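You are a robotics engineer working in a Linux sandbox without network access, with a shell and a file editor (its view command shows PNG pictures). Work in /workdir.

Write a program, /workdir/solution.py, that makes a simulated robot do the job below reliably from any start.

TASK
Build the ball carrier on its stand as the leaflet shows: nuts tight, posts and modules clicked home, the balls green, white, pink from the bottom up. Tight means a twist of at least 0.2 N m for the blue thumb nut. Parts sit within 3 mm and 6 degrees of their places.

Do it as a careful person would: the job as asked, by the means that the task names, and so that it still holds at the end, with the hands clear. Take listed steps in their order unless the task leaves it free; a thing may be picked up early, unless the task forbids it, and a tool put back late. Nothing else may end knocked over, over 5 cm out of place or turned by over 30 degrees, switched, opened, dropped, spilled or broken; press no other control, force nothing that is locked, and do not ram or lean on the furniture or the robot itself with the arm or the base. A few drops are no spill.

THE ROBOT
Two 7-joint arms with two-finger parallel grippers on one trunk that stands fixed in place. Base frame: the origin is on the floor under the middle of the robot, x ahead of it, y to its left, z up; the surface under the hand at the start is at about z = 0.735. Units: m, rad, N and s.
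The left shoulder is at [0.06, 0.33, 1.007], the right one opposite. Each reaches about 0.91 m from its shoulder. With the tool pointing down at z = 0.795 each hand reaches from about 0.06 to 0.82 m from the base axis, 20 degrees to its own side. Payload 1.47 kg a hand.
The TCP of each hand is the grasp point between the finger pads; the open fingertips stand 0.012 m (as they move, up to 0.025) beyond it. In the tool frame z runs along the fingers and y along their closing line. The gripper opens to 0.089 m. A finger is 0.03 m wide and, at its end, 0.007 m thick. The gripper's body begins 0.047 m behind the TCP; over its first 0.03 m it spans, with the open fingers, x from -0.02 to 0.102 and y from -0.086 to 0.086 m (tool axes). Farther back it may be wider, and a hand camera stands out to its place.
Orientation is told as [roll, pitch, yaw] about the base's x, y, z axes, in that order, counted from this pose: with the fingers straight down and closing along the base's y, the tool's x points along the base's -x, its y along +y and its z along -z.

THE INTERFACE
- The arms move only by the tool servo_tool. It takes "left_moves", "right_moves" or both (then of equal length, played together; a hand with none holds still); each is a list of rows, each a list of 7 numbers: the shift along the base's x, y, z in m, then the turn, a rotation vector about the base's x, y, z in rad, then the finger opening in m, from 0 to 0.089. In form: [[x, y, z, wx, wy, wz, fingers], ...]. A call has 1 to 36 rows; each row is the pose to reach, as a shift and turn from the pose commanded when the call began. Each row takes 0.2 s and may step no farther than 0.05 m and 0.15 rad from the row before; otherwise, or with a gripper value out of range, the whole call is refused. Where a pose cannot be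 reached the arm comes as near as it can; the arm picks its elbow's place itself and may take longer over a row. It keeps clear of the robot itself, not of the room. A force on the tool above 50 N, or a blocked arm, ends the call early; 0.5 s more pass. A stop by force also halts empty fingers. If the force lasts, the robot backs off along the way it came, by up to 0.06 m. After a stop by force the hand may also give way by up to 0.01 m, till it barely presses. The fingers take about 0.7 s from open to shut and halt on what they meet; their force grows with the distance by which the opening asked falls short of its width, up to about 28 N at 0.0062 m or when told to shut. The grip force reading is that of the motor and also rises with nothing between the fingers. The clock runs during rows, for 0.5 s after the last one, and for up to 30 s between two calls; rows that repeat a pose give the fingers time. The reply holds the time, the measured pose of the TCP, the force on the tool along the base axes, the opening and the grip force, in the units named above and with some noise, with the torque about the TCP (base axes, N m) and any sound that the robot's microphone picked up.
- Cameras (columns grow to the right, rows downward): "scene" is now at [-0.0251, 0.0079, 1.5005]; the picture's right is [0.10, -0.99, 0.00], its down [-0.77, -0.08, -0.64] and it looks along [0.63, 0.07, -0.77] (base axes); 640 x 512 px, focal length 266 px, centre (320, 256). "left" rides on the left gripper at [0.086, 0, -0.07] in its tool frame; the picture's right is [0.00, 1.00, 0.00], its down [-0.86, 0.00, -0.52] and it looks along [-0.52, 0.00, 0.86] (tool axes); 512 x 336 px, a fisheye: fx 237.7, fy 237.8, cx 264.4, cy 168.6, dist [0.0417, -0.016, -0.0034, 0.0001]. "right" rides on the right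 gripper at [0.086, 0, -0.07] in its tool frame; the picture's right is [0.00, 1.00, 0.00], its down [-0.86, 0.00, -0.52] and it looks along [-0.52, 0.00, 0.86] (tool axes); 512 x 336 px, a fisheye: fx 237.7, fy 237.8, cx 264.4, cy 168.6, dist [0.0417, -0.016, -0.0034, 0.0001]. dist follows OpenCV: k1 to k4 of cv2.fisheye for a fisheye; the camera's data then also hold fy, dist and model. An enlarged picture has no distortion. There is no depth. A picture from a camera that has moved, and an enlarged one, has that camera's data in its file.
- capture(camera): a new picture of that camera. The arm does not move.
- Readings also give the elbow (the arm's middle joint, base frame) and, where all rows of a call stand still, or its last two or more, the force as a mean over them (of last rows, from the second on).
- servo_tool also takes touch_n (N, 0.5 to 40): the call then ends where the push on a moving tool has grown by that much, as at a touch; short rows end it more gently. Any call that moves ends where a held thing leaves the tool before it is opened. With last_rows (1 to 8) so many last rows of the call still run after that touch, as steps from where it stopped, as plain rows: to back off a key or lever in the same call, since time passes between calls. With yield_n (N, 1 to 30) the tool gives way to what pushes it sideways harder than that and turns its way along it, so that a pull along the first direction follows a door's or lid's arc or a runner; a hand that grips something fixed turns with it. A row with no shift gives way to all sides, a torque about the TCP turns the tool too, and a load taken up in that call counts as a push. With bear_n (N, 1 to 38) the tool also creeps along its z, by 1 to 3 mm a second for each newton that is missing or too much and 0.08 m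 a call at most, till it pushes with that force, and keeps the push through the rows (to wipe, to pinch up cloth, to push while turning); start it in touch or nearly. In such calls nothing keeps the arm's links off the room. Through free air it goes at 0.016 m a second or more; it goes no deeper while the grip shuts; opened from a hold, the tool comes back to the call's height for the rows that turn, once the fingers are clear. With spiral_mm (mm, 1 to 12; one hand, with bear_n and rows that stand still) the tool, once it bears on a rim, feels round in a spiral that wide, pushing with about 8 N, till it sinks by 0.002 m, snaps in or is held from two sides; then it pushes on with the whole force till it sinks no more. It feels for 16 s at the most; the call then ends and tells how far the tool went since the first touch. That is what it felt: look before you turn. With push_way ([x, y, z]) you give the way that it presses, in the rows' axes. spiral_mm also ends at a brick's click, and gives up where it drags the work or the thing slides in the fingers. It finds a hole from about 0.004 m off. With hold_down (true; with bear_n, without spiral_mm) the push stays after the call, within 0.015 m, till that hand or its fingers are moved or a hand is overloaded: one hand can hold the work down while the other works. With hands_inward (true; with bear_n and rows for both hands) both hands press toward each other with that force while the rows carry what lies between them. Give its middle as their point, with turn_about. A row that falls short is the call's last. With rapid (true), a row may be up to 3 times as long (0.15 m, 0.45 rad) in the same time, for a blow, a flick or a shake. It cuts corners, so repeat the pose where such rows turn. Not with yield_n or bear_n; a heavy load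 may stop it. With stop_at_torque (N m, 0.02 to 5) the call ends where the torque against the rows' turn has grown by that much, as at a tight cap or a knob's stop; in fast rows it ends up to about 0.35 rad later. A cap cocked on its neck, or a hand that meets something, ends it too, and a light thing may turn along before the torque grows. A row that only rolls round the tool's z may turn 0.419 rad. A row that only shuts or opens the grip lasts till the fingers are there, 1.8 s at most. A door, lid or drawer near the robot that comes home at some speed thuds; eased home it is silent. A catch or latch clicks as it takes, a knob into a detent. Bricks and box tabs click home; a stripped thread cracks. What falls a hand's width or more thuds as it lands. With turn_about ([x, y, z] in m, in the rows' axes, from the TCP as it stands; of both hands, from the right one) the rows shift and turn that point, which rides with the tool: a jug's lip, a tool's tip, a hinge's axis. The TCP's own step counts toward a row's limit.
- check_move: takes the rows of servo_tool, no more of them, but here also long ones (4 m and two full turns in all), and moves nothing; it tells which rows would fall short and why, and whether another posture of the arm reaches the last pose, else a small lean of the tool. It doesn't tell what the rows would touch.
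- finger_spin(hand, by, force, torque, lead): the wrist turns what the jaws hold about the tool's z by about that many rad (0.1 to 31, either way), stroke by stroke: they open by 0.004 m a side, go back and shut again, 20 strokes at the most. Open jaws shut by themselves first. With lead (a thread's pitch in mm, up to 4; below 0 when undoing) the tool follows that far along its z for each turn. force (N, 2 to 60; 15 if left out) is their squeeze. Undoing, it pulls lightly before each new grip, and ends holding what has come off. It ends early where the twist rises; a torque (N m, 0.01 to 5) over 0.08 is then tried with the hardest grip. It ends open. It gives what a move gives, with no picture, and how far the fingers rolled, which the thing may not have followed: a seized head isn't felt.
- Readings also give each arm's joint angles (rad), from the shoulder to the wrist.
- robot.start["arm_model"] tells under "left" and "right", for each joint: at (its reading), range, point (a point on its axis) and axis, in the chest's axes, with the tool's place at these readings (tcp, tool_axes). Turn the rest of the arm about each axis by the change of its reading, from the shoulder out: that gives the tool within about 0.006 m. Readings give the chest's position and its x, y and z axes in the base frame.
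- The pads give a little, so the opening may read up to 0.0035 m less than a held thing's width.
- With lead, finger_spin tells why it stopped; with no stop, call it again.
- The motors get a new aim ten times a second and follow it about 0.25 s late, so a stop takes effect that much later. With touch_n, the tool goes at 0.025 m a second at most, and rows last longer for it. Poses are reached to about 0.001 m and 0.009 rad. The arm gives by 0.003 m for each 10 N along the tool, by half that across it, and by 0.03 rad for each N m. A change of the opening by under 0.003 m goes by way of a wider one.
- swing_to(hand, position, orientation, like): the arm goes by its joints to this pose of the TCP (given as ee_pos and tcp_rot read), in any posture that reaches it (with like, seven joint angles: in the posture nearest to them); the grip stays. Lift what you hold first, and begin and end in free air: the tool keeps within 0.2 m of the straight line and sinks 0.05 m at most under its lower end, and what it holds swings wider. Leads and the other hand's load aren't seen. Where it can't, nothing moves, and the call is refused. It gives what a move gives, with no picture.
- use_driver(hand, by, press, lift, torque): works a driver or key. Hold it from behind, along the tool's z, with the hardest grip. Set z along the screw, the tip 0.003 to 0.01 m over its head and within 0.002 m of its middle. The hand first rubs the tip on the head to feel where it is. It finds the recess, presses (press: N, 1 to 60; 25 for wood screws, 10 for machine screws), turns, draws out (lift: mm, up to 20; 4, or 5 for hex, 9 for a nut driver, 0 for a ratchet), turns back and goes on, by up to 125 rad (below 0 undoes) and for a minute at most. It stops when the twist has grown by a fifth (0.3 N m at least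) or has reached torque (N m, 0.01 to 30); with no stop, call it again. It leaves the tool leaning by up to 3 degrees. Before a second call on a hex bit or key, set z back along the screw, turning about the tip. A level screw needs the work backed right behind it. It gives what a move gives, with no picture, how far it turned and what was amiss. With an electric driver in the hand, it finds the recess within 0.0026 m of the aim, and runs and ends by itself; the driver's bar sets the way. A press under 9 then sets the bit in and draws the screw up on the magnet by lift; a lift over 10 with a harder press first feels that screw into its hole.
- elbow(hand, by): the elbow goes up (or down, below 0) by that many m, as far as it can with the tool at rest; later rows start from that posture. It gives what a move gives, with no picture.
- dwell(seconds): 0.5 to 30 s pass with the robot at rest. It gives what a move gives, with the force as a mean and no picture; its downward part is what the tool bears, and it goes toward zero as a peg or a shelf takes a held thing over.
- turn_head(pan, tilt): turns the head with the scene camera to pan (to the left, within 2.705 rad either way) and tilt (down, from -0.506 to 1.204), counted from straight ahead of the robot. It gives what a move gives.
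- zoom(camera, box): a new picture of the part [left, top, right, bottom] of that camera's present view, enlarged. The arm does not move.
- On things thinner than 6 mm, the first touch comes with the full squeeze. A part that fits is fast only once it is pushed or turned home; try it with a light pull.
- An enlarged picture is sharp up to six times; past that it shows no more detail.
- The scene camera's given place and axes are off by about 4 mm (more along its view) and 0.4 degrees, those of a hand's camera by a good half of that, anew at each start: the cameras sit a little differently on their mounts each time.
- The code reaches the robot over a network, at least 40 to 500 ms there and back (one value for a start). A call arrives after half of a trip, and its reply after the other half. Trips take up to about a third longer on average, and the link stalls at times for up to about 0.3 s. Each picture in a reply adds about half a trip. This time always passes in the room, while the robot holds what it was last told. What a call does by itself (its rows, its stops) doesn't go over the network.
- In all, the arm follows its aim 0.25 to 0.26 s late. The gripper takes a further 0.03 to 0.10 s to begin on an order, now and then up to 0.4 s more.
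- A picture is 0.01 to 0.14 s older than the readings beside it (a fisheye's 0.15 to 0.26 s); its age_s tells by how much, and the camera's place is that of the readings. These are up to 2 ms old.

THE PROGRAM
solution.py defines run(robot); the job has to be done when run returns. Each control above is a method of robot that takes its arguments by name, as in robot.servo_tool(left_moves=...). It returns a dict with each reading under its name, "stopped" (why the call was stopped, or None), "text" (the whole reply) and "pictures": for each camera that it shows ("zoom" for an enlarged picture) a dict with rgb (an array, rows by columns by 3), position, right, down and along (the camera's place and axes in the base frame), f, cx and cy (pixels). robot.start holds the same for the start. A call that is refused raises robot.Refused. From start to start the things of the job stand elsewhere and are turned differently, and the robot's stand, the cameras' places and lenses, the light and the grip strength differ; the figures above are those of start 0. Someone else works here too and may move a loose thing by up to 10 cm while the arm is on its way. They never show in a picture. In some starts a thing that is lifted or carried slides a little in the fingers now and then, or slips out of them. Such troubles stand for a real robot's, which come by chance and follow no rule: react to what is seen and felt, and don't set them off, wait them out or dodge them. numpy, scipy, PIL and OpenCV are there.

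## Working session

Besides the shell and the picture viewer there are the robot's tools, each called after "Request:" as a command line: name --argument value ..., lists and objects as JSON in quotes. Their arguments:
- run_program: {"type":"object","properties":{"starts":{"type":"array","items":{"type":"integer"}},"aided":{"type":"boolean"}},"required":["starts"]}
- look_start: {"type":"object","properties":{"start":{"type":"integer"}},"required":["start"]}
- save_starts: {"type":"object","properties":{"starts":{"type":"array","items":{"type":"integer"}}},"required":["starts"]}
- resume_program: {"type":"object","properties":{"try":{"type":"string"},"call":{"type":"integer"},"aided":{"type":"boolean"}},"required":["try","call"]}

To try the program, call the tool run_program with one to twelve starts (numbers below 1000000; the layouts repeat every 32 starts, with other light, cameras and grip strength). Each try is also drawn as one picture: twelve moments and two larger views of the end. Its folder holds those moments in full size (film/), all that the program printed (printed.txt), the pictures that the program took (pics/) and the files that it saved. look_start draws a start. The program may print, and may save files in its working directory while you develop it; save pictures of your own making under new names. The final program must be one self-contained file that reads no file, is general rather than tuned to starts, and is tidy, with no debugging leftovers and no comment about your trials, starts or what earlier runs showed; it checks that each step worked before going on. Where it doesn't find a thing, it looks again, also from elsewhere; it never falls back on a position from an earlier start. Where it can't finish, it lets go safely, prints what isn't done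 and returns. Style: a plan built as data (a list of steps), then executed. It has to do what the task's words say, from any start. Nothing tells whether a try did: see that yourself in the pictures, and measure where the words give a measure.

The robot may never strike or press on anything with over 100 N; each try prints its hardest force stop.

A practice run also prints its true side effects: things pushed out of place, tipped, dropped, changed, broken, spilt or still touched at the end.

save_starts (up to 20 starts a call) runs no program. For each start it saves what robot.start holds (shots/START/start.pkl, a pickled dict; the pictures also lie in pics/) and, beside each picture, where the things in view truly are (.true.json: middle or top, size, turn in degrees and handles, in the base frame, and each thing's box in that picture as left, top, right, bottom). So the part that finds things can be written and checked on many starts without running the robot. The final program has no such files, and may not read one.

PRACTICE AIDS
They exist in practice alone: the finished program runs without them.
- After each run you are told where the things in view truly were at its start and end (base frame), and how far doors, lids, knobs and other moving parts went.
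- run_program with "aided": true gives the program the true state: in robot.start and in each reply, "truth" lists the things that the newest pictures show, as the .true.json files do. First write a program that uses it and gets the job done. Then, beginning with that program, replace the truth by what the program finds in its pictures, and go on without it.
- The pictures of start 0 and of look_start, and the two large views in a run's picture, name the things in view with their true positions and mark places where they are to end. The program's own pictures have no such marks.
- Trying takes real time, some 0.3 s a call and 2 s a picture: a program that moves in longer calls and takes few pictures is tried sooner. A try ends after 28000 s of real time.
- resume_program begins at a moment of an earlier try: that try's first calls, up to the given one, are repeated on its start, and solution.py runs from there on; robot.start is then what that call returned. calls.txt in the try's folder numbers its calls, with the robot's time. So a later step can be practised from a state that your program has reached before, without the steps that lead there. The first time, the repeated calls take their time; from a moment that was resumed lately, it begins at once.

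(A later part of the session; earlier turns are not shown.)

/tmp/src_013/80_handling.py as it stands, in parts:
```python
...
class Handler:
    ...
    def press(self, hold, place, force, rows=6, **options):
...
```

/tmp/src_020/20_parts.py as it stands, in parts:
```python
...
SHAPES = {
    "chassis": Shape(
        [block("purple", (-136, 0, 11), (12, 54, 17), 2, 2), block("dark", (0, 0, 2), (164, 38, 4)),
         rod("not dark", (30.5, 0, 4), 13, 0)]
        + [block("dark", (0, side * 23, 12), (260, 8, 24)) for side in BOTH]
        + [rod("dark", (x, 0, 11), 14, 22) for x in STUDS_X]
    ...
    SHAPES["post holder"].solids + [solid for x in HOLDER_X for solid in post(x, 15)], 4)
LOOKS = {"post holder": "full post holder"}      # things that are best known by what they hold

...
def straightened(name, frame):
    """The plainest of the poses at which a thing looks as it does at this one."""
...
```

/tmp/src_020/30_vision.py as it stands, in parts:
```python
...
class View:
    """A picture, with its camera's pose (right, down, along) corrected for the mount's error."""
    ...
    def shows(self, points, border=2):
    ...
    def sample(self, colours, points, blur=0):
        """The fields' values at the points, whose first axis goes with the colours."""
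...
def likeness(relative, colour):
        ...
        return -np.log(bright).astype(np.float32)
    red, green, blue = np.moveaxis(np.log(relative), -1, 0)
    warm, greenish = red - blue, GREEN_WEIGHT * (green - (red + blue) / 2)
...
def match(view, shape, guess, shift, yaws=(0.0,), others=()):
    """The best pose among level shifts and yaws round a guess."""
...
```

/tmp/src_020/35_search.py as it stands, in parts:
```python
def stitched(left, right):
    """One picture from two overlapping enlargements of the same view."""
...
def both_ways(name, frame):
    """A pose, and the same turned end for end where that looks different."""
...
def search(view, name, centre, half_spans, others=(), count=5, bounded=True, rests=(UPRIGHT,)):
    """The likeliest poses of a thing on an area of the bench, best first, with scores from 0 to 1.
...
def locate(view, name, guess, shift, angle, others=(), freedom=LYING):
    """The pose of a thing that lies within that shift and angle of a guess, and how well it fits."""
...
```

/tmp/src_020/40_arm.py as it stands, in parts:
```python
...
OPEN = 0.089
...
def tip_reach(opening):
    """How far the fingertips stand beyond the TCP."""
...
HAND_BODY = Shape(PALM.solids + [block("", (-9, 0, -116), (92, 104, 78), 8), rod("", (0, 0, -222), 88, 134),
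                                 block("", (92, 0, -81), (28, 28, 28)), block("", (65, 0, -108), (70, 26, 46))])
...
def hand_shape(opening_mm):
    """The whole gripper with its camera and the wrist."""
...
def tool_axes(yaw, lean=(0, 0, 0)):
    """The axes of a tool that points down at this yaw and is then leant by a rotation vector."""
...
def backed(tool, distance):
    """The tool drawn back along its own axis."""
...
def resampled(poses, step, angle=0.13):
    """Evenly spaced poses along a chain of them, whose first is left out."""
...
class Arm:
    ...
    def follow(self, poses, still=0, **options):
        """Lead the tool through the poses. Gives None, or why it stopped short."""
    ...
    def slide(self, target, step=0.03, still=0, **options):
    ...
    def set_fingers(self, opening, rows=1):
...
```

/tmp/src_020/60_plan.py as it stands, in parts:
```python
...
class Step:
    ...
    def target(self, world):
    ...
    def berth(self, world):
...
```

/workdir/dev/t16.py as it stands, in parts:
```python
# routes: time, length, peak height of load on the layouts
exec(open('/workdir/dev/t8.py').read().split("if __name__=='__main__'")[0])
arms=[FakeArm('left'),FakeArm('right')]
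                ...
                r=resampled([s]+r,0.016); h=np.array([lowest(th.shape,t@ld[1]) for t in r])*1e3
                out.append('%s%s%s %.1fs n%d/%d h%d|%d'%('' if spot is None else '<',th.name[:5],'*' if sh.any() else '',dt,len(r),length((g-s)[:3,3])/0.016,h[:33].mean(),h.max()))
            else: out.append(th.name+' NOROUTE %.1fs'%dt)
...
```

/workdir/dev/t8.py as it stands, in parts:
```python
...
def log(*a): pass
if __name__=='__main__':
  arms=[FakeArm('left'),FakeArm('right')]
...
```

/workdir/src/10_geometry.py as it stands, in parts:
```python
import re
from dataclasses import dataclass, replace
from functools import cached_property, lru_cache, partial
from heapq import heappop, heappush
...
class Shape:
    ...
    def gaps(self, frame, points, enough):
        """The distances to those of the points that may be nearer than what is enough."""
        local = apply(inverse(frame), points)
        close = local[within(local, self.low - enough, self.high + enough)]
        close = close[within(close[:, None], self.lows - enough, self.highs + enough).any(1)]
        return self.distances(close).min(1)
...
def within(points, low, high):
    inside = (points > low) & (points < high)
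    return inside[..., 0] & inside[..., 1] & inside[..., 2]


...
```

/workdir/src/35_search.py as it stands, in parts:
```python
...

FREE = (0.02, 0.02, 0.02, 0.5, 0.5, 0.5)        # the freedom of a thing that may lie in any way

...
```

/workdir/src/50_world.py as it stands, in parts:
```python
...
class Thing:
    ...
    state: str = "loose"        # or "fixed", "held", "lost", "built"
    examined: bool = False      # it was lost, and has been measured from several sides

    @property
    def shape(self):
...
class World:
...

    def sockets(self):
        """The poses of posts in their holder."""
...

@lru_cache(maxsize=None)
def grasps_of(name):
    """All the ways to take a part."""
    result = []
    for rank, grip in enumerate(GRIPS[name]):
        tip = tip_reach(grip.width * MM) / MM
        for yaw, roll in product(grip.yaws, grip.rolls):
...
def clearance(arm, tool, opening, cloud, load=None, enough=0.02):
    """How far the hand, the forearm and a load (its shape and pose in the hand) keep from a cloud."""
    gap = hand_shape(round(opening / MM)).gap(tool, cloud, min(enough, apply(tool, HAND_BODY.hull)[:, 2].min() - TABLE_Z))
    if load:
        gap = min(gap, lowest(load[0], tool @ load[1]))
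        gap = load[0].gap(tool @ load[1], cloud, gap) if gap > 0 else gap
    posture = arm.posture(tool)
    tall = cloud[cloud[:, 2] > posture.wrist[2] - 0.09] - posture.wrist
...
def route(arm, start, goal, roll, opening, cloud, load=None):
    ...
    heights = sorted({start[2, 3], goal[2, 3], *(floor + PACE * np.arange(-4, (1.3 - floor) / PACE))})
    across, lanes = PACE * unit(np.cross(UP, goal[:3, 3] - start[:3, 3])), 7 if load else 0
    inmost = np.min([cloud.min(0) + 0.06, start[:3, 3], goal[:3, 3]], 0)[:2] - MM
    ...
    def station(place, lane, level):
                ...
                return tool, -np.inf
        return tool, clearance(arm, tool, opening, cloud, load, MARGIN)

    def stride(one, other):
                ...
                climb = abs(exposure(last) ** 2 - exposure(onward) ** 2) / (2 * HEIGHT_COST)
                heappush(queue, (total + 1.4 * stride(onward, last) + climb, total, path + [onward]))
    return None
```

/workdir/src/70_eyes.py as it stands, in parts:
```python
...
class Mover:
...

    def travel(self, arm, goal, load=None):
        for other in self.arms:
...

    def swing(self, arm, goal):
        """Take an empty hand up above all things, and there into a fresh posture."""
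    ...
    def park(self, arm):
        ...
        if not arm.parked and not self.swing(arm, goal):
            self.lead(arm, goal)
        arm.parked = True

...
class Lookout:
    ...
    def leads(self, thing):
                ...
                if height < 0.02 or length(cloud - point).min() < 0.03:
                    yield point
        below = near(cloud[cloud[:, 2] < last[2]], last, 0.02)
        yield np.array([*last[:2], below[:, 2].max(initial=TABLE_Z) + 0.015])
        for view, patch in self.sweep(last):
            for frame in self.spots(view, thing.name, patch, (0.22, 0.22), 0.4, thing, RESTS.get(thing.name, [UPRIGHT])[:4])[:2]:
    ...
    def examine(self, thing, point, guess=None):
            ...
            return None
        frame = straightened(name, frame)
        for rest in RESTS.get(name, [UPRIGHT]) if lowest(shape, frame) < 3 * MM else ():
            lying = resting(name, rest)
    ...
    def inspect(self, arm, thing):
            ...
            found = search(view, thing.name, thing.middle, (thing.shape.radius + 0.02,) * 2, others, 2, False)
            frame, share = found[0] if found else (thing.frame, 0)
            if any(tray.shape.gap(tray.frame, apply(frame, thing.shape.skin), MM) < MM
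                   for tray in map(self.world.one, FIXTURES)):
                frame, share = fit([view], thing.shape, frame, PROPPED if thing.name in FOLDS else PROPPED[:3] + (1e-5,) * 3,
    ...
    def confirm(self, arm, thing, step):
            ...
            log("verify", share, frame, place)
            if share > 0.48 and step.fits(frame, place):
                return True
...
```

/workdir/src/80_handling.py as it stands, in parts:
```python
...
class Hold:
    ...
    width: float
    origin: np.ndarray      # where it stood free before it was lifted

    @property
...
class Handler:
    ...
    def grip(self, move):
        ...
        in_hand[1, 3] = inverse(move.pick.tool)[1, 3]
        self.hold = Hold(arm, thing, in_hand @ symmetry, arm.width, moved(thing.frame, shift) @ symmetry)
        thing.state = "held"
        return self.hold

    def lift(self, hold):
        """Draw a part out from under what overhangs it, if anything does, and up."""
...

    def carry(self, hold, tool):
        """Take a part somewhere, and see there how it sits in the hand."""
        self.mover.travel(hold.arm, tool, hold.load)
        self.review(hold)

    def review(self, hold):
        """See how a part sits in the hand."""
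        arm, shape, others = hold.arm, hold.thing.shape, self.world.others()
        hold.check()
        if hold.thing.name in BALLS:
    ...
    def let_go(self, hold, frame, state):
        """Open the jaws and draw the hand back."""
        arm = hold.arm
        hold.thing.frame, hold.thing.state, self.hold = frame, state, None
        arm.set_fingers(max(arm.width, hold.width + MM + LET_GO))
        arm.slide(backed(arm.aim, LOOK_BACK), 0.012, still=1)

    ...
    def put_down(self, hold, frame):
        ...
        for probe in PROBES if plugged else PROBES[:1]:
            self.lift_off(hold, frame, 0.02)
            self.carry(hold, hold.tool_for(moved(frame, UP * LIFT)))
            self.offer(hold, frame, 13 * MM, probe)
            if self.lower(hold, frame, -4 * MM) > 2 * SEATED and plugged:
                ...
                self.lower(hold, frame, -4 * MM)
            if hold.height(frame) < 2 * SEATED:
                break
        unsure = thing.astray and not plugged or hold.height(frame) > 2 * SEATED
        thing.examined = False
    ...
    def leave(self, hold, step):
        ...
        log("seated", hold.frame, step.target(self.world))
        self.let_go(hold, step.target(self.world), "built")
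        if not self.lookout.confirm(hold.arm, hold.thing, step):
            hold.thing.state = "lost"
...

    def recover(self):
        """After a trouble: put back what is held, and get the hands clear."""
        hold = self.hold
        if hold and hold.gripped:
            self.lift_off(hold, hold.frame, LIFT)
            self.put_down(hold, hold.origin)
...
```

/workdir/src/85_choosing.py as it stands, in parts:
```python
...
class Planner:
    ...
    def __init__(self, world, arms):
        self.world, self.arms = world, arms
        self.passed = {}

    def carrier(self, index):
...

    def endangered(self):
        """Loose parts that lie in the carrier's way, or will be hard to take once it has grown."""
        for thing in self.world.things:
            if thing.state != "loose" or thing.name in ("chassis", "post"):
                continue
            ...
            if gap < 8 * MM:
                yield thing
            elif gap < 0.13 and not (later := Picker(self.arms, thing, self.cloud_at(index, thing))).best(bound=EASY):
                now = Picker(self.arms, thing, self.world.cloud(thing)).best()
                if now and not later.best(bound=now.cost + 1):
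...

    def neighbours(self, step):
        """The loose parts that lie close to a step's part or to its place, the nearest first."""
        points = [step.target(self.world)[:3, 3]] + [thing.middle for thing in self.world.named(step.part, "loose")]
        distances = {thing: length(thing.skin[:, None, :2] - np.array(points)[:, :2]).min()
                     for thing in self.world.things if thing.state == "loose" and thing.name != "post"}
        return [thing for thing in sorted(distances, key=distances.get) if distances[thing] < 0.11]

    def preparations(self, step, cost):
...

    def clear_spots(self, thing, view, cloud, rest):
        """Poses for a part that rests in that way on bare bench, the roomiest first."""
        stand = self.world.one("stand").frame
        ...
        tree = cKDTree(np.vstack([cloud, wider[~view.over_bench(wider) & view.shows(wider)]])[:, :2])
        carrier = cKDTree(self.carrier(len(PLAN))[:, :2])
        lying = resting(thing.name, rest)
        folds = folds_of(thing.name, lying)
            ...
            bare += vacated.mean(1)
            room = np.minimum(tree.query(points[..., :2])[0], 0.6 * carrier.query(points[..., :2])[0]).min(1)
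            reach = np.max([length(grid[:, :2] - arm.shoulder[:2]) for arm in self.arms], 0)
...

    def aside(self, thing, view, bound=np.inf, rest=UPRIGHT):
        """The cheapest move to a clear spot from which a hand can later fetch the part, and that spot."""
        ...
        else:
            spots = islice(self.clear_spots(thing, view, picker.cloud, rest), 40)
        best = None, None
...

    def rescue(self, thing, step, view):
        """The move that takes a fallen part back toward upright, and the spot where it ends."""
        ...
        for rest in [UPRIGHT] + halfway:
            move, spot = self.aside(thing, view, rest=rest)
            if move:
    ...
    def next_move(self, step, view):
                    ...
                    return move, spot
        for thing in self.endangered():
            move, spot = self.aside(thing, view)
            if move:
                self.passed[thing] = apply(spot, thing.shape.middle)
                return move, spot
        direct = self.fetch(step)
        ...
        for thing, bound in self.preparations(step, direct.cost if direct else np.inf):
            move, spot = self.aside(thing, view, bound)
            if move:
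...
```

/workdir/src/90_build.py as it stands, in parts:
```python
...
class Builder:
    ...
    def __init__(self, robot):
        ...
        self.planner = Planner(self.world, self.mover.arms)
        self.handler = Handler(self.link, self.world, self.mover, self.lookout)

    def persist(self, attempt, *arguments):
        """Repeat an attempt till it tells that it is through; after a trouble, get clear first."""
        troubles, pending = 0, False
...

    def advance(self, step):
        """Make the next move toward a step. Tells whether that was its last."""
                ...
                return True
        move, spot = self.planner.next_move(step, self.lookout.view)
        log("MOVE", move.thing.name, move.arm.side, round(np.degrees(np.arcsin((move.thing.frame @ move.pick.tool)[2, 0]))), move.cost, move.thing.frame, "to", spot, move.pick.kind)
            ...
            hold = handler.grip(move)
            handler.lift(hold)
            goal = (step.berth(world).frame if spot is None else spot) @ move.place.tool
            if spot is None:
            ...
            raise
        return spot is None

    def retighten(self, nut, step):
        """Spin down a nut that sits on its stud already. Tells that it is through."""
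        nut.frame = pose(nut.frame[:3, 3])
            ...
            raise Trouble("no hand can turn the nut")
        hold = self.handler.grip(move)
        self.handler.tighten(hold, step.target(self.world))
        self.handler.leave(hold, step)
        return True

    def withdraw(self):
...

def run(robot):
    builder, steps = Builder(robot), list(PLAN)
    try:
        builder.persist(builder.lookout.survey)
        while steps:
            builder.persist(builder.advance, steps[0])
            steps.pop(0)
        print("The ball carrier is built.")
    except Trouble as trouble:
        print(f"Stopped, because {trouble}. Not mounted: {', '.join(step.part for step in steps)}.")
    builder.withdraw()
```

```bash
cd /workdir; cat > /tmp/p.py <<'E'
exec(open('/workdir/dev/t8.py').read().split("if __name__=='__main__'")[0])
import cProfile,pstats,os
arms=[FakeArm('left'),FakeArm('right')]
if not os.path.exists('/tmp/routes.pkl'):
  cases=[]
  for k in (16,2):
    w,view=layout(k); P=Planner(w,arms)
    for st in PLAN:
        for tries in range(8):
            move,spot=P.next_move(st,view)
            th=move.thing; a=move.arm; berth=st.berth(w) if spot is None else Berth(spot)
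            s=moved(th.frame@move.pick.tool,UP*LIFT); g=moved(berth.frame@move.place.tool,UP*berth.hover)
            cases.append((arms.index(a),s,g,move.pick.width,[(t.name,t.frame,t.state) for t in w.things if t is not th],th.name,inverse(move.place.tool)))
            if spot is None: break
            th.frame=spot
        th.frame=st.target(w); th.state='built'
  pickle.dump(cases,open('/tmp/routes.pkl','wb'))
cases=pickle.load(open('/tmp/routes.pkl','rb'))
def go():
  out=[]
  for a,s,g,wd,th,name,p in cases:
    w=World(); w.things+=[Thing(*t) for t in th]; c=w.cloud(); ld=(SHAPES[name],p)
    t0=time.time(); r=route(arms[a],s,g,None,wd,c,ld); dt=time.time()-t0
    if not r: out.append(name+' NONE'); continue
    r=resampled([s]+r,0.016); h=np.array([lowest(ld[0],t@ld[1]) for t in r])*1e3
    out.append('%s %.1fs n%d/%d h%d|%d'%(name[:5],dt,len(r),length((g-s)[:3,3])/0.016,h[:33].mean(),h.max()))
  print(len(c),'; '.join(out))
if len(sys.argv)>1:
    cProfile.run('go()','/tmp/prof'); pstats.Stats('/tmp/prof').sort_stats('cumtime').print_stats(16)
else: go()
E
python - <<'E'
exec(open('/workdir/dev/ed.py').read())
edit('50_world.py',('7 if load else 0','4 if load else 0'),('1.4 * stride(onward, last) + climb','3 * stride(onward, last) + 1.5 * climb'))
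E
timeout 570 python /tmp/p.py 1 | cut -c1-1500 | grep -v "^$" | sed 's/  */ /g'
```

```text
50800 wheel 0.2s n33/29 h47|55; deck 0.3s n45/36 h60|80; chass 0.0s n13/12 h46|55; wheel 0.2s n25/21 h42|74; wheel 0.2s n19/13 h45|80; deck 0.3s n33/29 h84|105; nut 0.2s n28/16 h77|81; nut 0.1s n23/19 h73|81; headl 0.5s n38/34 h76|105; motor 0.2s n17/11 h70|79; batte 0.7s n35/9 h78|105; recei 0.2s n28/15 h96|105; post 0.1s n22/17 h66|69; post 3.4s n25/17 h76|104; post 0.3s n30/23 h68|79; post 5.0s n34/23 h73|101; teal 7.8s n34/19 h137|255; purpl 6.9s n40/29 h112|255; green 17.3s n56/32 h78|255; white 10.2s n45/32 h95|255; pink 15.8s n44/27 h99|255; cross 3.2s n25/22 h167|255; wheel 0.5s n30/17 h54|80; nut 0.1s n20/17 h29|29; recei 0.4s n29/20 h40|55; chass 0.1s n15/10 h45|53; wheel 0.4s n19/6 h52|80; wheel 0.2s n29/21 h47|80; deck 0.5s n19/13 h78|105; nut 0.5s n35/8 h77|81; nut 0.1s n17/12 h73|81; headl 1.2s n44/36 h83|129; motor 0.2s n27/21 h68|75; batte 0.4s n39/15 h73|80; recei 0.5s n30/22 h93|104; post 0.2s n22/17 h68|69; post 3.4s n24/17 h73|101; post 0.3s n29/23 h71|79; post 4.2s n33/23 h72|101; teal 8.4s n40/25 h110|255; purpl 10.8s n39/19 h133|254; green 13.2s n46/25 h93|255; white 10.4s n34/19 h145|255; pink 11.2s n43/29 h95|255; cross 5.8s n39/27 h116|255
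Tue Dec 22 01:04:12 2026 /tmp/prof
 41284030 function calls in 146.311 seconds
 Ordered by: cumulative time
 List reduced from 177 to 16 due to restriction <16>
 ncalls tottime percall cumtime percall filename:lineno(function)
 1 0.000 0.000 146.350 146.350 {built-in method builtins.exec}
 1 0.000 0.000 146.350 146.350 <string>:1(<module>)
 1 0.070 0.070 146.350 146.350 /tmp/p.py:19(go)
 45 1.909 0.042 146.100 3.247 /workdir/src/50_world.py:318(route)
 49873 0.320 0.000 137.855 0.003 /workdir/src/50_world.py:352(passable)
 29973 0.499 0.000 136.922 0.005 /workdir/src/50_world.py:336(station)
 27377 4.369 0.000 109.198 0.004 /workdir/src/50_world.py:129(clearance)
 54028 0.137 0.000 89.958 0.002 /workdir/src/10_geometry.py:220(gap)
 54028 5.076 0.000 89.642 0.002 /workdir/src/10_geometry.py:213(gaps)
 108056 40.144 0.000 40.144 0.000 /workdir/src/10_geometry.py:242(within)
 88738 9.813 0.000 35.831 0.000 /workdir/src/40_arm.py:115(posture)
 82763 35.613 0.000 35.630 0.000 /workdir/src/10_geometry.py:47(apply)
 29883 0.447 0.000 14.939 0.000 /workdir/src/50_world.py:307(raised)
 1729921 1.806 0.000 13.671 0.000 /workdir/src/10_geometry.py:68(length)
```

```bash
cd /workdir; python - <<'E'
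exec(open('/workdir/dev/ed.py').read())
edit('50_world.py',('3 * stride(onward, last) + 1.5 * climb','1.5 * stride(onward, last) + climb'),
('''    gap = hand_shape(round(opening / MM)).gap(tool, cloud, min(enough, apply(tool, HAND_BODY.hull)[:, 2].min() - TABLE_Z))
    if load:
        gap = min(gap, lowest(load[0], tool @ load[1]))
        gap = load[0].gap(tool @ load[1], cloud, gap) if gap > 0 else gap
''','''    gap = min(enough, apply(tool, HAND_BODY.hull)[:, 2].min() - TABLE_Z)
    gap = hand_shape(round(opening / MM)).gap(tool, cloud, gap)
    if load and gap > 0:
        gap = load[0].gap(tool @ load[1], cloud, min(gap, lowest(load[0], tool @ load[1])))
'''),
('''        return tool, clearance(arm, tool, opening, cloud, load, MARGIN)
''','''        return tool, clearance(arm, tool, opening, nearby(place), load, MARGIN)
'''),
('''    @lru_cache(maxsize=None)
    def station(''','''    @lru_cache(maxsize=None)
    def nearby(place):
        return near(cloud, line[place][:3, 3], 0.36)

    @lru_cache(maxsize=None)
    def station('''))
edit('10_geometry.py',('''        local = apply(inverse(frame), points)
        close = local[within(local, self.low - enough, self.high + enough)]
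''','''        hull = apply(frame, self.hull)
        close = apply(inverse(frame), points[within(points, hull.min(0) - enough, hull.max(0) + enough)])
        close = close[within(close, self.low - enough, self.high + enough)]
'''),
('''    inside = (points > low) & (points < high)
    return inside[..., 0] & inside[..., 1] & inside[..., 2]
''','''    return reduce(np.logical_and, ((points[..., k] > low[..., k]) & (points[..., k] < high[..., k]) for k in range(3)))
'''),('lru_cache, partial','lru_cache, partial, reduce'))
E
timeout 570 python /tmp/p.py | cut -c1-1500 | grep -v "^$" | sed 's/  */ /g'
```

```text
50800 wheel 0.8s n35/29 h42|55; deck 1.6s n46/36 h58|80; chass 0.0s n13/12 h44|55; wheel 0.5s n25/21 h38|74; wheel 0.5s n19/13 h44|77; deck 2.0s n33/29 h62|105; nut 1.1s n33/16 h41|81; nut 0.5s n24/19 h48|81; headl 1.8s n40/34 h43|105; motor 0.4s n20/11 h44|75; batte 2.0s n39/9 h65|105; recei 3.0s n29/15 h56|105; post 0.3s n23/17 h41|69; post 1.8s n28/17 h50|105; post 0.3s n31/23 h38|69; post 2.5s n35/23 h42|101; teal 3.4s n34/19 h129|255; purpl 2.4s n35/29 h112|255; green 7.2s n59/32 h36|255; white 4.3s n46/32 h48|255; pink 5.2s n41/27 h78|255; cross 2.7s n30/22 h137|255; wheel 0.9s n30/17 h48|55; nut 0.1s n22/17 h29|29; recei 0.3s n27/20 h37|55; chass 0.1s n14/10 h41|53; wheel 1.0s n21/6 h45|80; wheel 0.6s n29/21 h43|80; deck 0.6s n21/13 h69|105; nut 3.5s n38/8 h64|81; nut 0.5s n16/12 h53|81; headl 1.8s n46/36 h67|129; motor 0.5s n28/21 h49|79; batte 2.2s n41/15 h33|79; recei 1.4s n34/22 h46|103; post 0.2s n22/17 h41|69; post 1.8s n24/17 h50|101; post 0.7s n31/23 h39|69; post 2.0s n34/23 h45|101; teal 4.1s n41/25 h70|255; purpl 4.9s n41/19 h95|255; green 6.8s n44/25 h70|255; white 5.0s n36/19 h118|255; pink 7.3s n46/29 h56|255; cross 2.9s n40/27 h84|255
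```

```bash
cd /workdir; python - <<'E'
exec(open('/workdir/dev/ed.py').read())
between('70_eyes.py','    def travel(self, arm, goal, load=None):','    def swing(self, arm, goal):','''    def travel(self, arm, goal):
        """Take an empty hand somewhere, with the other one out of the way."""
        for other in self.arms:
            if other is not arm:
                self.park(other)
        if arm.parked or arm.twisted:
            self.swing(arm, raised(arm, goal, SWING_Z))
        arm.parked = False
        self.lead(arm, self.way(arm, arm.aim, goal))

    def way(self, arm, start, goal, load=None):
        path = route(arm, start, goal, arm.roll, max(arm.opening, arm.width), self.world.cloud(), load)
        if path is None:
            raise Trouble("no clear way for the hand")
        return resampled([start] + path, CARRYING_STEP if load else 0.035)

    def lead(self, arm, way):
        stop = arm.follow(way, still=1)
        if stop and (stop != "out of reach" or length(arm.tool[:3, 3] - way[-1][:3, 3]) > 0.01):
            raise Trouble(stop)

''')
edit('70_eyes.py',('''            self.lead(arm, goal)
        arm.parked = True''','''            self.lead(arm, self.way(arm, arm.aim, goal))
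        arm.parked = True'''),
('''                    yield point
        below =''','''                    yield point
        for frame in self.spots(self.view, thing.name, WORK_AREA.mean(0), np.ptp(WORK_AREA, axis=0) / 2, 0.45, thing)[:2]:
            yield apply(frame, thing.shape.middle)
        below ='''),
('''        frame = straightened(name, frame)
        for rest in''','''        frame = straightened(name, facing(views, name, frame))
        for rest in'''),
('''            frame, share = found[0] if found else (thing.frame, 0)
''','''            frame, share = found[0] if found else (thing.frame, 0)
            frame = facing([view], thing.name, frame)
'''),
('''            if share > 0.48 and step.fits(frame, place):''','''            if share > 0.48 and step.fits(facing([view], thing.name, frame), place):'''))
edit('30_vision.py',('''    red, green, blue = np.moveaxis''','''    if colour == "chrome":
        grain = np.abs(np.log(bright) - cv2.GaussianBlur(np.log(bright), (0, 0), 3))
        return np.clip(cv2.GaussianBlur(grain, (0, 0), 2) / 0.06, 0, 1).astype(np.float32) * likeness(relative, "not red")
    red, green, blue = np.moveaxis'''))
edit('20_parts.py',('''LOOKS = {''','''LENS = solid_skin(rod("", (-16, 0, 18.9), 19, 4, "x"), 1.5 * MM)      # of the headlamp
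LOOKS = {'''))
edit('35_search.py',('''FREE = (0.02''','''def facing(views, name, frame):
    """A part's pose; a headlamp's is turned round if its glittering lens shows on the other side."""
    def glitter(view, frame):
        lens = apply(frame, LENS)
        rays = unit(view.eye - lens)
        seen = (SHAPES[name].struck(frame, lens + 3 * MM * rays, rays) < 0) & view.shows(lens)
        return (view.sample(np.full(len(lens), "chrome"), lens) - 0.25) @ seen

    ways = [frame, frame @ pose(yaw=np.pi)]
    log("facing", *[sum(glitter(view, way) for view in views) for way in ways]) if name == "headlamp" else None
    return max(ways, key=lambda way: sum(glitter(view, way) for view in views)) if name == "headlamp" else frame


FREE = (0.02'''))
edit('50_world.py',('''    examined: bool = False      # it was lost, and has been measured from several sides
''','''    examined: bool = False      # it was lost, and has been measured from several sides
    step: object = None         # of the plan, in which it was built in
'''),
('''    def sockets(self):''','''    def built(self, step):
        """The part that stands on the carrier for a step of the plan, or None."""
        return next((thing for thing in self.things if thing.state == "built" and thing.step is step), None)

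    def sockets(self):'''))
between('80_handling.py','    def lift(self, hold):','    def review(self, hold):','''    def carry(self, hold, tool):
        """Take a part somewhere, and see there how it sits in the hand."""
        arm = hold.arm
        way = hold.way_up + self.mover.way(arm, [arm.aim, *hold.way_up][-1], tool, hold.load)
        hold.way_up = []
        self.mover.lead(arm, way)
        self.review(hold)

''')
edit('80_handling.py',
('''    origin: np.ndarray      # where it stood free before it was lifted
''','''    origin: np.ndarray      # where it stood, clear of what overhung it
    way_up: list            # the tool's poses that lift it from there; none once it is up
'''),
('''        self.hold = Hold(arm, thing, in_hand @ symmetry, arm.width, moved(thing.frame, shift) @ symmetry)
''','''        corners = [UP * SKIM, shift + UP * SKIM] * int(shift.any()) + [shift + UP * LIFT]
        way_up = resampled([arm.aim] + [moved(arm.aim, corner) for corner in corners], 0.008)
        self.hold = Hold(arm, thing, in_hand @ symmetry, arm.width, moved(thing.frame, shift) @ symmetry, way_up)
'''),
('''        """Open the jaws and draw the hand back."""
        arm = hold.arm
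        hold.thing.frame, hold.thing.state, self.hold = frame, state, None
        arm.set_fingers(max(arm.width, hold.width + MM + LET_GO))
''','''        """Open the jaws as far as there is room for, and draw the hand back."""
        arm, cloud = hold.arm, around(self.world.cloud(), frame[:3, 3])
        hold.thing.frame, hold.thing.state, self.hold = frame, state, None
        openings = [min(hold.width + MM + spare, OPEN) for spare in (LET_GO, 0.012, 0.018)]
        roomy = [opening for opening in openings
                 if all(clearance(arm, backed(arm.aim, back), opening, cloud, enough=6 * MM) > 5 * MM for back in (0, 0.025, 0.05))]
        arm.set_fingers(max(arm.width, openings[0], *roomy))
'''),
('''            self.lift_off(hold, frame, 0.02)
            self.carry(hold, hold.tool_for(moved(frame, UP * LIFT)))
''','''            self.carry(hold, hold.tool_for(moved(frame, UP * LIFT)))
'''),
('''            if hold.height(frame) < 2 * SEATED:
                break
        unsure''','''            if hold.height(frame) < 2 * SEATED or not plugged:
                break
            self.lift_off(hold, frame, 0.02)
        unsure'''),
('''        self.let_go(hold, step.target(self.world), "built")
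''','''        hold.thing.step = step
        self.let_go(hold, step.target(self.world), "built")
'''),
('''    def recover(self):''','''    def press(self, thing, arm, tool):
        """Push on a part with the closed fingertips, each time harder, till it is heard to snap."""
        clicks, above = self.link.clicks, moved(tool, UP * 0.02)
        arm.set_fingers(0)
        self.mover.travel(arm, above)
        for force in (3, 7, 12):
            met = arm.slide(moved(tool, -UP * (4 + 0.6 * force) * MM), 1.2 * MM, touch_n=force)
            log("press", thing.name, force, (arm.tool[:3, 3] - tool[:3, 3]) / MM)
            if self.link.clicks > clicks:
                break
        if not met and self.link.clicks <= clicks:
            thing.state = "lost"
        arm.slide(above, 0.005)

    def recover(self):'''),
('''        if hold and hold.gripped:
            self.lift_off''','''        if hold and hold.way_up:
            self.let_go(hold, hold.thing.frame, "loose")
        elif hold and hold.gripped:
            self.lift_off'''),
)
edit('85_choosing.py',
('''        self.passed = {}
''','''        self.passed = {}            # where each part lay when it was found to be out of the way
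        self.cleared = Counter()    # how often each part has been set aside for each step
'''),
('''    def endangered(self):''','''    def endangered(self, step):'''),
('''            if thing.state != "loose" or thing.name in ("chassis", "post"):''','''            if thing.state != "loose" or thing.name == "post" or turn_of(thing.name) <= PLAN.index(step):'''),
('''                yield thing
            elif gap < 0.13''','''                yield thing
                continue
            if gap < 0.13'''),
('''        points = [step.target(self.world)[:3, 3]] + [thing.middle for thing in self.world.named(step.part, "loose")]
        distances = {thing: length(thing.skin[:, None, :2] - np.array(points)[:, :2]).min()
                     for thing in self.world.things if thing.state == "loose" and thing.name != "post"}
        return [thing for thing in sorted(distances, key=distances.get) if distances[thing] < 0.11]
''','''        tree = cKDTree(self.scene_of(step)[:, :2])
        distances = {thing: tree.query(thing.skin[:, :2])[0].min()
                     for thing in self.world.things if thing.state == "loose" and thing.name != "post"}
        return [thing for thing in sorted(distances, key=distances.get) if distances[thing] < 0.095]
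'''),
('''    def neighbours(self, step):''','''    def scene_of(self, step, without=None):
        """A step's part at its place, and those of its kind that are still loose."""
        return np.vstack([apply(step.target(self.world), SHAPES[step.part].skin)]
                         + [thing.skin for thing in self.world.named(step.part, "loose") if thing is not without])

    def neighbours(self, step):'''),
('''    def clear_spots(self, thing, view, cloud, rest):
        """Poses for a part that rests in that way on bare bench, the roomiest first."""''','''    def clear_spots(self, thing, step, view, cloud, rest):
        """Poses for a part that rests in that way on bare bench and well away from the work, the roomiest first."""'''),
('''        carrier = cKDTree(self.carrier(len(PLAN))[:, :2])
''','''        work = cKDTree(np.vstack([self.carrier(len(PLAN)), self.scene_of(step, thing)])[:, :2])
'''),
('0.6 * carrier.query(','0.6 * work.query('),
('def aside(self, thing, view, bound','def aside(self, thing, step, view, bound'),
('self.clear_spots(thing, view, picker','self.clear_spots(thing, step, view, picker'),
('self.aside(thing, view, rest=rest)','self.aside(thing, step, view, rest=rest)'),
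('''    def rescue(self''','''    def clear_away(self, thing, step, view, bound=np.inf):
        """The same as aside, unless the part would stay as it is or has been moved twice for this step."""
        move, spot = self.aside(thing, step, view, bound) if self.cleared[step, thing] < 2 else (None, None)
        if not move or length(apply(spot, thing.shape.hull) - apply(thing.frame, thing.shape.hull)).max() < 0.015:
            return None, None
        self.cleared[step, thing] += 1
        self.passed[thing] = apply(spot, thing.shape.middle)
        return move, spot

    def pressing(self, thing):
        """A hand and its pose with the closed fingertips on a part's top; or None."""
        top, cloud = apply(thing.frame, UP * thing.shape.high[2]), around(self.world.cloud(thing), thing.middle)
        best, bound = None, 4 * AWKWARD
        for lean, yaw, arm in product((0, 15, -15, 30, -30), range(0, 360, 30), self.arms):
            axes = tool_axes(np.radians(yaw)) @ turn([0, np.radians(lean), 0])
            tool = pose(top - axes[:, 2] * tip_reach(0), rotation=axes)
            cost = slant_cost(tool) + strain(arm, [tool, moved(tool, UP * 0.02)])
            if cost < bound:
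                cost += 4 * crowding(clearance(arm, tool, 0, cloud)) + headroom_cost(arm, tool, 0, cloud)
                best, bound = ((arm, tool), cost) if cost < bound else (best, bound)
        return best

    def rescue(self'''),
('''        for thing in self.endangered():
            move, spot = self.aside(thing, view)
            if move:
                self.passed[thing] = apply(spot, thing.shape.middle)
''','''        for thing in self.endangered(step):
            move, spot = self.clear_away(thing, step, view)
            if move:
'''),
('move, spot = self.aside(thing, view, bound)','move, spot = self.clear_away(thing, step, view, bound)'),
)
edit('10_geometry.py',('from dataclasses','from collections import Counter\nfrom dataclasses'))
between('90_build.py','    def advance(self, step):','        move, spot = self.planner','''    def unfinished(self):
        return [step for step in PLAN if not self.world.built(step)]

    def advance(self, step):
        """Make the next move toward a step. Tells whether another step is due after that."""
        self.secure()
        if self.unfinished()[:1] == [step]:
            self.move_toward(step)
            self.secure()
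        return self.unfinished()[:1] != [step]

    def secure(self):
        """If a joint was heard to come apart, press on the clicked parts, the latest first, till it snaps again."""
        def clicked():
            return [thing for step in PLAN[::-1] if step.joint == "click" and (thing := self.world.built(step))]

        for thing in clicked():
            if self.link.clicks < len(clicked()) and (pressing := self.planner.pressing(thing)):
                self.handler.press(thing, *pressing)
        self.unheard += max(0, len(clicked()) - self.link.clicks)
        self.link.clicks = max(self.link.clicks, len(clicked()))

    def move_toward(self, step):
        """Look round, then mount the step's part, or make room for that, or pick up what has fallen."""
        world, handler = self.world, self.handler
        self.lookout.refresh()
        place = step.target(world)
        for thing in world.named(step.part, "loose"):
            if step.joint == "thread" and step.fits(thing.frame, place, ENGAGED / MM):
                return self.retighten(thing, step)
            if step.fits(thing.frame, place):
                thing.frame, thing.state, thing.step = place, "built", step
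                return
''')
edit('90_build.py',('''            handler.lift(hold)
''',''),('''            raise
        return spot is None
''','''            raise
'''),
('''already. Tells that it is through."""''','''already."""'''),
('''        self.handler.leave(hold, step)
        return True
''','''        self.handler.leave(hold, step)
'''),
('''        hold = self.handler.grip(move)
        self.handler.tighten''','''        hold = replace(self.handler.grip(move), way_up=[])
        self.handler.tighten'''),
('''self.mover, self.lookout)

    def persist''','''self.mover, self.lookout)
        self.unheard = 0        # joints that were never heard to snap again

    def persist'''))
between('90_build.py','def run(robot):',None,'''def run(robot):
    builder = Builder(robot)
    try:
        builder.persist(builder.lookout.survey)
        for _ in range(2 * len(PLAN)):
            for step in builder.unfinished()[:1]:
                builder.persist(builder.advance, step)
    except Trouble as trouble:
        print(f"Stopped, because {trouble}.")
    builder.withdraw()
    missing = [step.part for step in builder.unfinished()]
    print(f"Not mounted: {', '.join(missing)}." if missing else "The ball carrier is built.")
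    if builder.unheard:
        print("A post or module may not be clicked home.")
''')
edit('90_build.py',('''        hold = replace(self.handler.grip(move), way_up=[])
''','''        hold = self.handler.grip(move)
'''))
E
cat > dev/t17.py <<'E'
# lens cue on recorded inspect pictures
exec(open('/workdir/dev/dl.py').read())
from pic import picmap
import json,re
def log(*a): print('   ',*[round(float(x),1) if not isinstance(x,str) else x for x in a],end='')
for R in sorted(glob.glob('/workdir/runs/0[12]*_start*')):
    if R.split('/')[-1][:3]<'018' or not glob.glob(R+'/log.txt'): continue
    for l in open(R+'/log.txt'):
        m=re.match(r'(\d+) t\d+ inspect headlamp (\S+) \[(\S+) (\S+) (\S+) y([-\d.]+)',l)
        if m:
            f=picmap(R.split('/')[-1])[int(m.group(1))]; d=json.load(open(f[:-4]+'.json')); d['rgb']=cv2.imread(f)[...,::-1]
            v=View(d); c=np.array([float(m.group(3)),float(m.group(4)),735])*MM
            F=search(v,'headlamp',c,(0.05,0.05),(),2,False)
            if not F: print(R[-11:],'none'); continue
            print(R[-11:],m.group(1),'logged',m.group(6),'now %.0f %.2f'%(np.degrees(yaw_of(F[0][0])),F[0][1]),end=''); g=facing([v],'headlamp',F[0][0]); print(' -> %.0f'%np.degrees(yaw_of(g)))
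E
head -c 600 runs/020_start6/pics/$(ls runs/020_start6/pics | grep zoom.json | sed -n 30p); echo; python dev/t17.py
```

```text
{"position": [0.6745, 0.1465, 0.9253], "right": [0.9999, -0.0149, 0.0029], "down": [-0.0143, -0.8593, 0.5113], "along": [-0.0052, -0.5113, -0.8594], "f": 418.3, "cx": 257.9, "cy": 284.9, "age_s": 0.201}
/018_start0 260 logged -155.2 now -155 0.86    facing 100.9 -16.1 -> -155
018_start11 253 logged -55.9 now -56 0.90    facing 65.1 -42.4 -> -56
018_start15 254 logged 23.8 now 24 0.86    facing 96.8 -14.1 -> 24
018_start15 281 logged 24.3 now 24 0.91    facing 69.8 -9.1 -> 24
018_start18 182 logged -148.9 now -149 0.77    facing 98.9 -15.5 -> -149
018_start18 249 logged -148.9 now -149 0.90    facing 64.5 -39.3 -> -149
018_start18 334 logged -148.6 now -149 0.67    facing 71.4 -17.0 -> -149
018_start18 359 logged -148.6 now -149 0.77    facing 100.9 -14.8 -> -149
018_start18 391 logged -146.7 now -147 0.89    facing 65.0 -40.4 -> -147
/018_start2 359 logged 7.2 now 7 0.68    facing 84.9 28.2 -> 7
/018_start2 368 logged -173.4 now 9 0.78    facing 75.1 -31.8 -> 9
/018_start2 377 logged 7.7 now 8 0.78    facing 81.6 -32.1 -> 8
/018_start2 386 logged 7.3 now 6 0.76    facing 35.5 -0.6 -> 6
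/018_start2 405 logged 0.1 now -0 0.91    facing 100.7 -14.5 -> -0
/018_start2 492 logged -0.2 now -0 0.94    facing 65.6 -2.4 -> -0
/018_start2 504 logged -4.3 now -4 0.94    facing 75.7 -20.2 -> -4
/018_start3 377 logged -135.2 now -135 0.80    facing 104.7 -17.7 -> -135
018_start33 202 logged -112.0 now 67 0.90    facing 83.6 -28.1 -> 67
018_start33 211 logged -112.6 now -112 0.91    facing -27.9 84.1 -> 68
018_start33 242 logged 68.7 now 69 0.85    facing 86.1 -14.1 -> 69
018_start33 251 logged 68.5 now 69 0.79    facing 61.3 -20.9 -> 69
018_start33 270 logged -0.2 now -0 0.89    facing 91.7 -12.6 -> -0
018_start33 311 logged -1.0 now -1 0.92    facing 67.5 -9.3 -> -1
/018_start4 226 logged -113.7 now -114 0.64    facing 52.4 -37.9 -> -114
/018_start4 235 logged -113.6 now 67 0.60    facing -17.6 110.4 -> -113
/018_start4 260 logged 66.9 now -115 0.83    facing 84.0 -32.7 -> -115
/018_start4 269 logged -113.7 now -113 0.66    facing 111.1 -16.5 -> -113
/018_start4 278 logged -114.1 now -114 0.65    facing 54.6 -37.5 -> -114
/018_start5 276 logged 69.4 now 69 0.66    facing 62.4 -11.3 -> 69
/018_start5 303 logged 68.5 now 68 0.63    facing 77.6 -31.8 -> 68
/018_start6 83 logged -57.7 now -58 0.79    facing 79.7 -13.4 -> -58
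/018_start6 238 logged -90.1 now -90 0.83    facing 110.9 -16.3 -> -90
/018_start6 263 logged -88.2 now -88 0.91    facing 74.1 -39.2 -> -88
/018_start7 234 logged -160.6 now 19 0.84    facing 82.7 -29.0 -> 19
/018_start7 243 logged 17.8 now -162 0.88    facing -31.5 81.6 -> 18
/018_start7 252 logged 17.2 now 19 0.76    facing 84.2 -29.8 -> 19
019_start32 87 logged -154.4 now -155 0.79    facing 97.7 -16.1 -> -155
019_start35 83 logged -135.4 now -135 0.87    facing 105.9 -16.4 -> -135
019_start37 79 logged 69.5 now 70 0.73    facing 65.6 -12.2 -> 70
019_start39 86 logged 18.4 now 18 0.82    facing 92.4 -30.5 -> 18
019_start41 75 logged 179.3 now -179 0.79    facing 115.6 -19.0 -> -179
019_start43 86 logged -55.8 now -56 0.69    facing 90.6 -13.8 -> -56
019_start45 89 logged -18.9 now -19 0.93    facing 44.4 -37.9 -> -19
019_start49 86 logged 73.8 now 73 0.88    facing 96.4 -15.3 -> 73
020_start10 230 logged 19.1 now 19 0.83    facing 78.0 -32.6 -> 19
020_start15 265 logged 23.6 now 24 0.93    facing 67.4 -12.3 -> 24
020_start18 182 logged -148.8 now -149 0.80    facing 99.3 -16.2 -> -149
020_start19 224 logged -128.7 now -128 0.86    facing 87.9 -22.2 -> -128Traceback (most recent call last):
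  File "/workdir/dev/t17.py", line 11, in <module>
    f=picmap(R.split('/')[-1])[int(m.group(1))]; d=json.load(open(f[:-4]+'.json')); d['rgb']=cv2.imread(f)[...,::-1]
      ~~~~~~~~~~~~~~~~~~~~~~~~^^^^^^^^^^^^^^^^^
KeyError: 283
```

```bash
cd /workdir; for d in runs/01[789]_start* runs/020_start*; do [ -f $d/log.txt ] && echo -n "${d#runs/}: $(grep -m1 'fixture stand' $d/log.txt | sed 's/.*stand //; s/\[[-0-9. ]*y/ /g; s/\]//g' | awk '{print $1,$2}') d $(grep 'calibrated' $d/log.txt | awk '{print $6, $NF}' | tr '\n' ' ' | sed 's/]//g'); "; done | sed 's/_start/-/g' | fold -w 3000; echo; cat dev/devrun.py; sed -i '/log("facing"/d' src/35_search.py; cat > /tmp/st.py <<'E'
exec(open('/workdir/dev/t6.py').read().split("if __name__")[0])
for k,d in D.items():
    v=View(stitched(*d['tiles'])); out=[]
    for n in ('stand','deck'):
        f=search(v,n,[0.58,0.08],[0.34,0.58])[0][0]
        out.append('%s y%.0f %.2f vs %.2f'%(n,np.degrees(yaw_of(f)),locate(v,n,f,0.01,0.04)[1],locate(v,n,both_ways(n,f)[1],0.03,0.04)[1]))
    print(k,*out,end=' | ')
E
python /tmp/st.py
```

```text
017-0: 1.00 -89.9 d 0.99 y-90.7 0.99 y-90.6 ; 017-1: 0.96 -90.2 d 0.99 y-85.5 0.99 y-85.6 ; 017-11: 0.94 -90.0 d 0.98 y-89.9 0.97 y-89.9 ; 017-13: 0.97 -89.9 d 0.99 y-97.8 0.95 y-97.8 ; 017-17: 0.92 -90.0 d 0.99 y-88.9 0.99 y-88.9 ; 017-2: 0.97 -90.0 d 0.99 y-88.4 0.98 y-88.4 ; 017-3: 0.95 -90.0 d 0.98 y-92.0 0.98 y-92.0 ; 017-5: 0.95 -89.9 d 0.98 y-91.9 0.99 y-91.9 ; 017-7: 0.81 -89.9 d 0.99 y-89.7 0.98 y-89.8 ; 017-9: 0.97 -90.1 d 0.98 y-91.8 0.99 y-91.9 ; 018-0: 0.99 -90.0 d 0.99 y-90.7 0.99 y-90.6 ; 018-11: 0.97 -89.9 d 0.98 y-89.9 0.96 y-89.8 ; 018-15: 0.95 -90.0 d 0.97 y-83.0 0.98 y-83.1 ; 018-18: 0.95 -90.1 d 0.70 y-89.6 0.99 y-89.8 ; 018-2: 0.93 -90.0 d 0.99 y-88.4 0.99 y-88.4 ; 018-3: 0.93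 -90.0 d 0.98 y-92.0 0.98 y-92.0 ; 018-33: 0.76 -90.0 d 0.98 y-85.5 0.98 y-85.5 ; 018-4: 0.97 -89.9 d 0.98 y-89.8 0.98 y-89.8 ; 018-41: 0.95 -89.8 d 0.98 y-91.8 0.98 y-91.7 ; 018-5: 0.71 -90.0 d 0.98 y-92.1 0.99 y-92.1 ; 018-6: 0.76 -89.8 d 0.99 y-89.9 0.83 y-89.7 ; 018-7: 0.74 -90.0 d 0.99 y-89.8 0.99 y-89.8 ; 019-32: 0.78 -89.9 d 0.99 y-90.6 0.99 y-90.6 ; 019-35: 1.00 -90.0 d 0.99 y-92.0 0.98 y-92.0 ; 019-37: 0.84 -90.0 d 0.99 y-92.0 0.97 y-92.0 ; 019-39: 0.96 -89.9 d 0.99 y-89.8 0.98 y-89.8 ; 019-41: 0.95 -90.0 d 0.99 y-91.8 0.99 y-91.9 ; 019-43: 0.95 -90.0 d 0.98 y-89.9 0.98 y-89.9 ; 019-45: 0.96 -90.1 d 0.98 y-97.8 0.98 y-97.9 ; 019-49: 0.98 -90.1 d 0.98 y-88.8 0.97 y-88.9 ; 020-10: 0.79 -89.9 d 0.98 y-80.7 0.98 y-80.8 ; 020-12: 0.96 -89.7 d 0.97 y-90.6 0.93 y-90.2 ; 020-15: 0.82 -90.1 d 0.93 y-83.0 0.96 y-83.2 ; 020-16: 0.97 -89.9 d 0.98 y-91.3 0.98 y-91.2 ; 020-18: 0.94 -90.0 d 0.68 y-89.7 0.99 y-89.8 ; 020-19: 0.82 -90.0 d 0.98 y-96.9 0.99 y-96.8 ; 020-2: 0.73 -89.9 d 0.98 y-88.6 0.99 y-88.4 ; 020-33: 0.74 -90.1 d 0.98 y-85.6 0.97 y-85.7 ; 020-4: 0.98 -90.0 d 0.98 y-89.8 0.98 y-89.9 ; 020-41: 0.96 -89.8 d 0.86 y-92.1 0.97 y-91.7 ; 020-6: 0.91 -90.4 d 0.75 y-89.3 0.76 y-90.3 ; 020-8: 0.95 -89.9 d 0.98 y-95.4 0.98 y-95.3 ; 
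STATE=None
def _save(b,i):
    import copy
    st=dict(i=i,n=_L['n'],things=b.world.things and [(t.name,t.frame,t.state) for t in b.world.things],mount=b.lookout.mount,
            lens={k:(v if k!='rgb' else v.shape) for k,v in b.lookout.lens.items()},
            arms=[dict(mount=a.mount,bench=a.bench,parked=a.parked,opening=a.opening,aim=a.aim,lens={k:(v if k!='rgb' else v.shape) for k,v in a.lens.items()}) for a in b.mover.arms])
    pickle.dump(st,open('state%02d.pkl'%i,'wb')); log('STATE',i,'call',_L['n'])
def _lens(d): return dict(d,rgb=np.full(d['rgb'],100,np.uint8))
def _restore(robot,st):
    robot.start.setdefault('pictures',{})
    for side,a in zip(('left','right'),st['arms']): robot.start['pictures'][side]=_lens(a['lens'])
    if 'left_ee_pos' not in robot.start: robot.start.update(robot.dwell(seconds=0.5)|{'pictures':robot.start['pictures']}); _L['n']+=1
    b=Builder(robot); _L['n']+=st['n']
    b.world.things+=[Thing(*t) for t in st['things']]; b.lookout.mount=st['mount']; b.lookout.lens=_lens(st['lens'])
    for arm,a in zip(b.mover.arms,st['arms']): arm.mount,arm.bench,arm.parked,arm.opening,arm.aim=a['mount'],a['bench'],a['parked'],a['opening'],a['aim']
    return b
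def _start(robot):
    if STATE:
        st=pickle.loads(zlib.decompress(base64.b64decode(STATE))); return _restore(robot,st),st['i']
    b=Builder(robot); b.lookout.survey(); return b,0
0 stand y-90 0.75 vs 0.68 deck y-91 0.82 vs 0.56 | 1 stand y-90 0.70 vs 0.56 deck y-86 0.81 vs 0.55 | 2 stand y-90 0.60 vs 0.58 deck y-88 0.77 vs 0.53 | 3 stand y-90 0.84 vs 0.80 deck y-92 0.83 vs 0.56 | 4 stand y-90 0.80 vs 0.77 deck y-89 0.81 vs 0.55 | 5 stand y-90 0.87 vs 0.78 deck y-92 0.82 vs 0.55 | 6 stand y-90 0.75 vs 0.69 deck y-90 0.83 vs 0.57 | 7 stand y-89 0.60 vs 0.56 deck y-89 0.83 vs 0.56 | 9 stand y-90 0.95 vs 0.88 deck y-92 0.84 vs 0.56 | 11 stand y-91 0.94 vs 0.84 deck y-90 0.80 vs 0.54 | 13 stand y-90 0.94 vs 0.87 deck y-98 0.84 vs 0.56 | 14 stand y-90 0.86 vs 0.80 deck y88 0.82 vs 0.55 | 15 stand y-90 0.93 vs 0.90 deck y-83 0.84 vs 0.56 | 17 stand y-90 0.96 vs 0.89 deck y-89 0.77 vs 0.50 | 18 stand y-90 0.93 vs 0.79 deck y-89 0.85 vs 0.56 | 50 stand y90 0.53 vs 0.68 deck y-90 0.84 vs 0.56 | 
```

```bash
cd /workdir; cat > dev/t18.py <<'E'
exec(open('/workdir/dev/dl.py').read())
from pic import picmap
import json,re
ims=[]
for R in sorted(glob.glob('/workdir/runs/0[12]*_start*')):
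    if R.split('/')[-1][:3] not in('018','020') or not glob.glob(R+'/log.txt'): continue
    for l in open(R+'/log.txt'):
        m=re.match(r'(\d+) t\d+ fixture stand (\S+) \[(\S+) (\S+) (\S+) y([-\d.]+)',l)
        if m:
            try: f=picmap(R.split('/')[-1])[int(m.group(1))]
            except KeyError: continue
            d=json.load(open(f[:-4]+'.json')); d['rgb']=cv2.imread(f)[...,::-1]
            v=View(d); c=pose(np.array([float(m.group(3)),float(m.group(4)),735])*MM,np.radians(float(m.group(6))))
            r=[locate(v,'stand',g,0.025,0.04) for g in both_ways('stand',c)]
            print(R[-11:],m.group(2),'%.2f %.2f'%(r[0][1],r[1][1]),end=' | ')
            if float(m.group(2))<0.8 and len(ims)<4: ims.append(cv2.resize(draw(v,SHAPES['stand'],r[0][0]),(512,336)))
cv2.imwrite('/tmp/m.png',np.vstack([np.hstack(ims[:2]),np.hstack(ims[2:4])]))
E
python dev/t18.py
```

```text
/018_start0 0.99 0.57 0.50 | 018_start11 0.97 0.53 0.49 | 018_start15 0.95 0.97 0.86 | 018_start18 0.95 0.96 0.87 | /018_start2 0.93 0.72 0.64 | /018_start3 0.93 0.74 0.68 | 018_start33 0.76 0.52 0.46 | /018_start4 0.97 0.56 0.51 | 018_start41 0.95 0.65 0.56 | /018_start5 0.71 0.70 0.64 | /018_start6 0.76 0.88 0.76 | /018_start7 0.74 0.48 0.44 | 020_start10 0.79 0.61 0.54 | 020_start12 0.96 0.48 0.31 | 020_start15 0.82 0.82 0.74 | 020_start16 0.97 0.86 0.73 | 020_start18 0.94 0.99 0.87 | 020_start19 0.82 0.85 0.74 | /020_start2 0.73 0.72 0.64 | 020_start33 0.74 0.39 0.31 | /020_start4 0.98 0.53 0.50 | 020_start41 0.96 0.56 0.51 | /020_start6 0.91 0.95 0.85 | /020_start8 0.95 0.94 0.83 | 
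```

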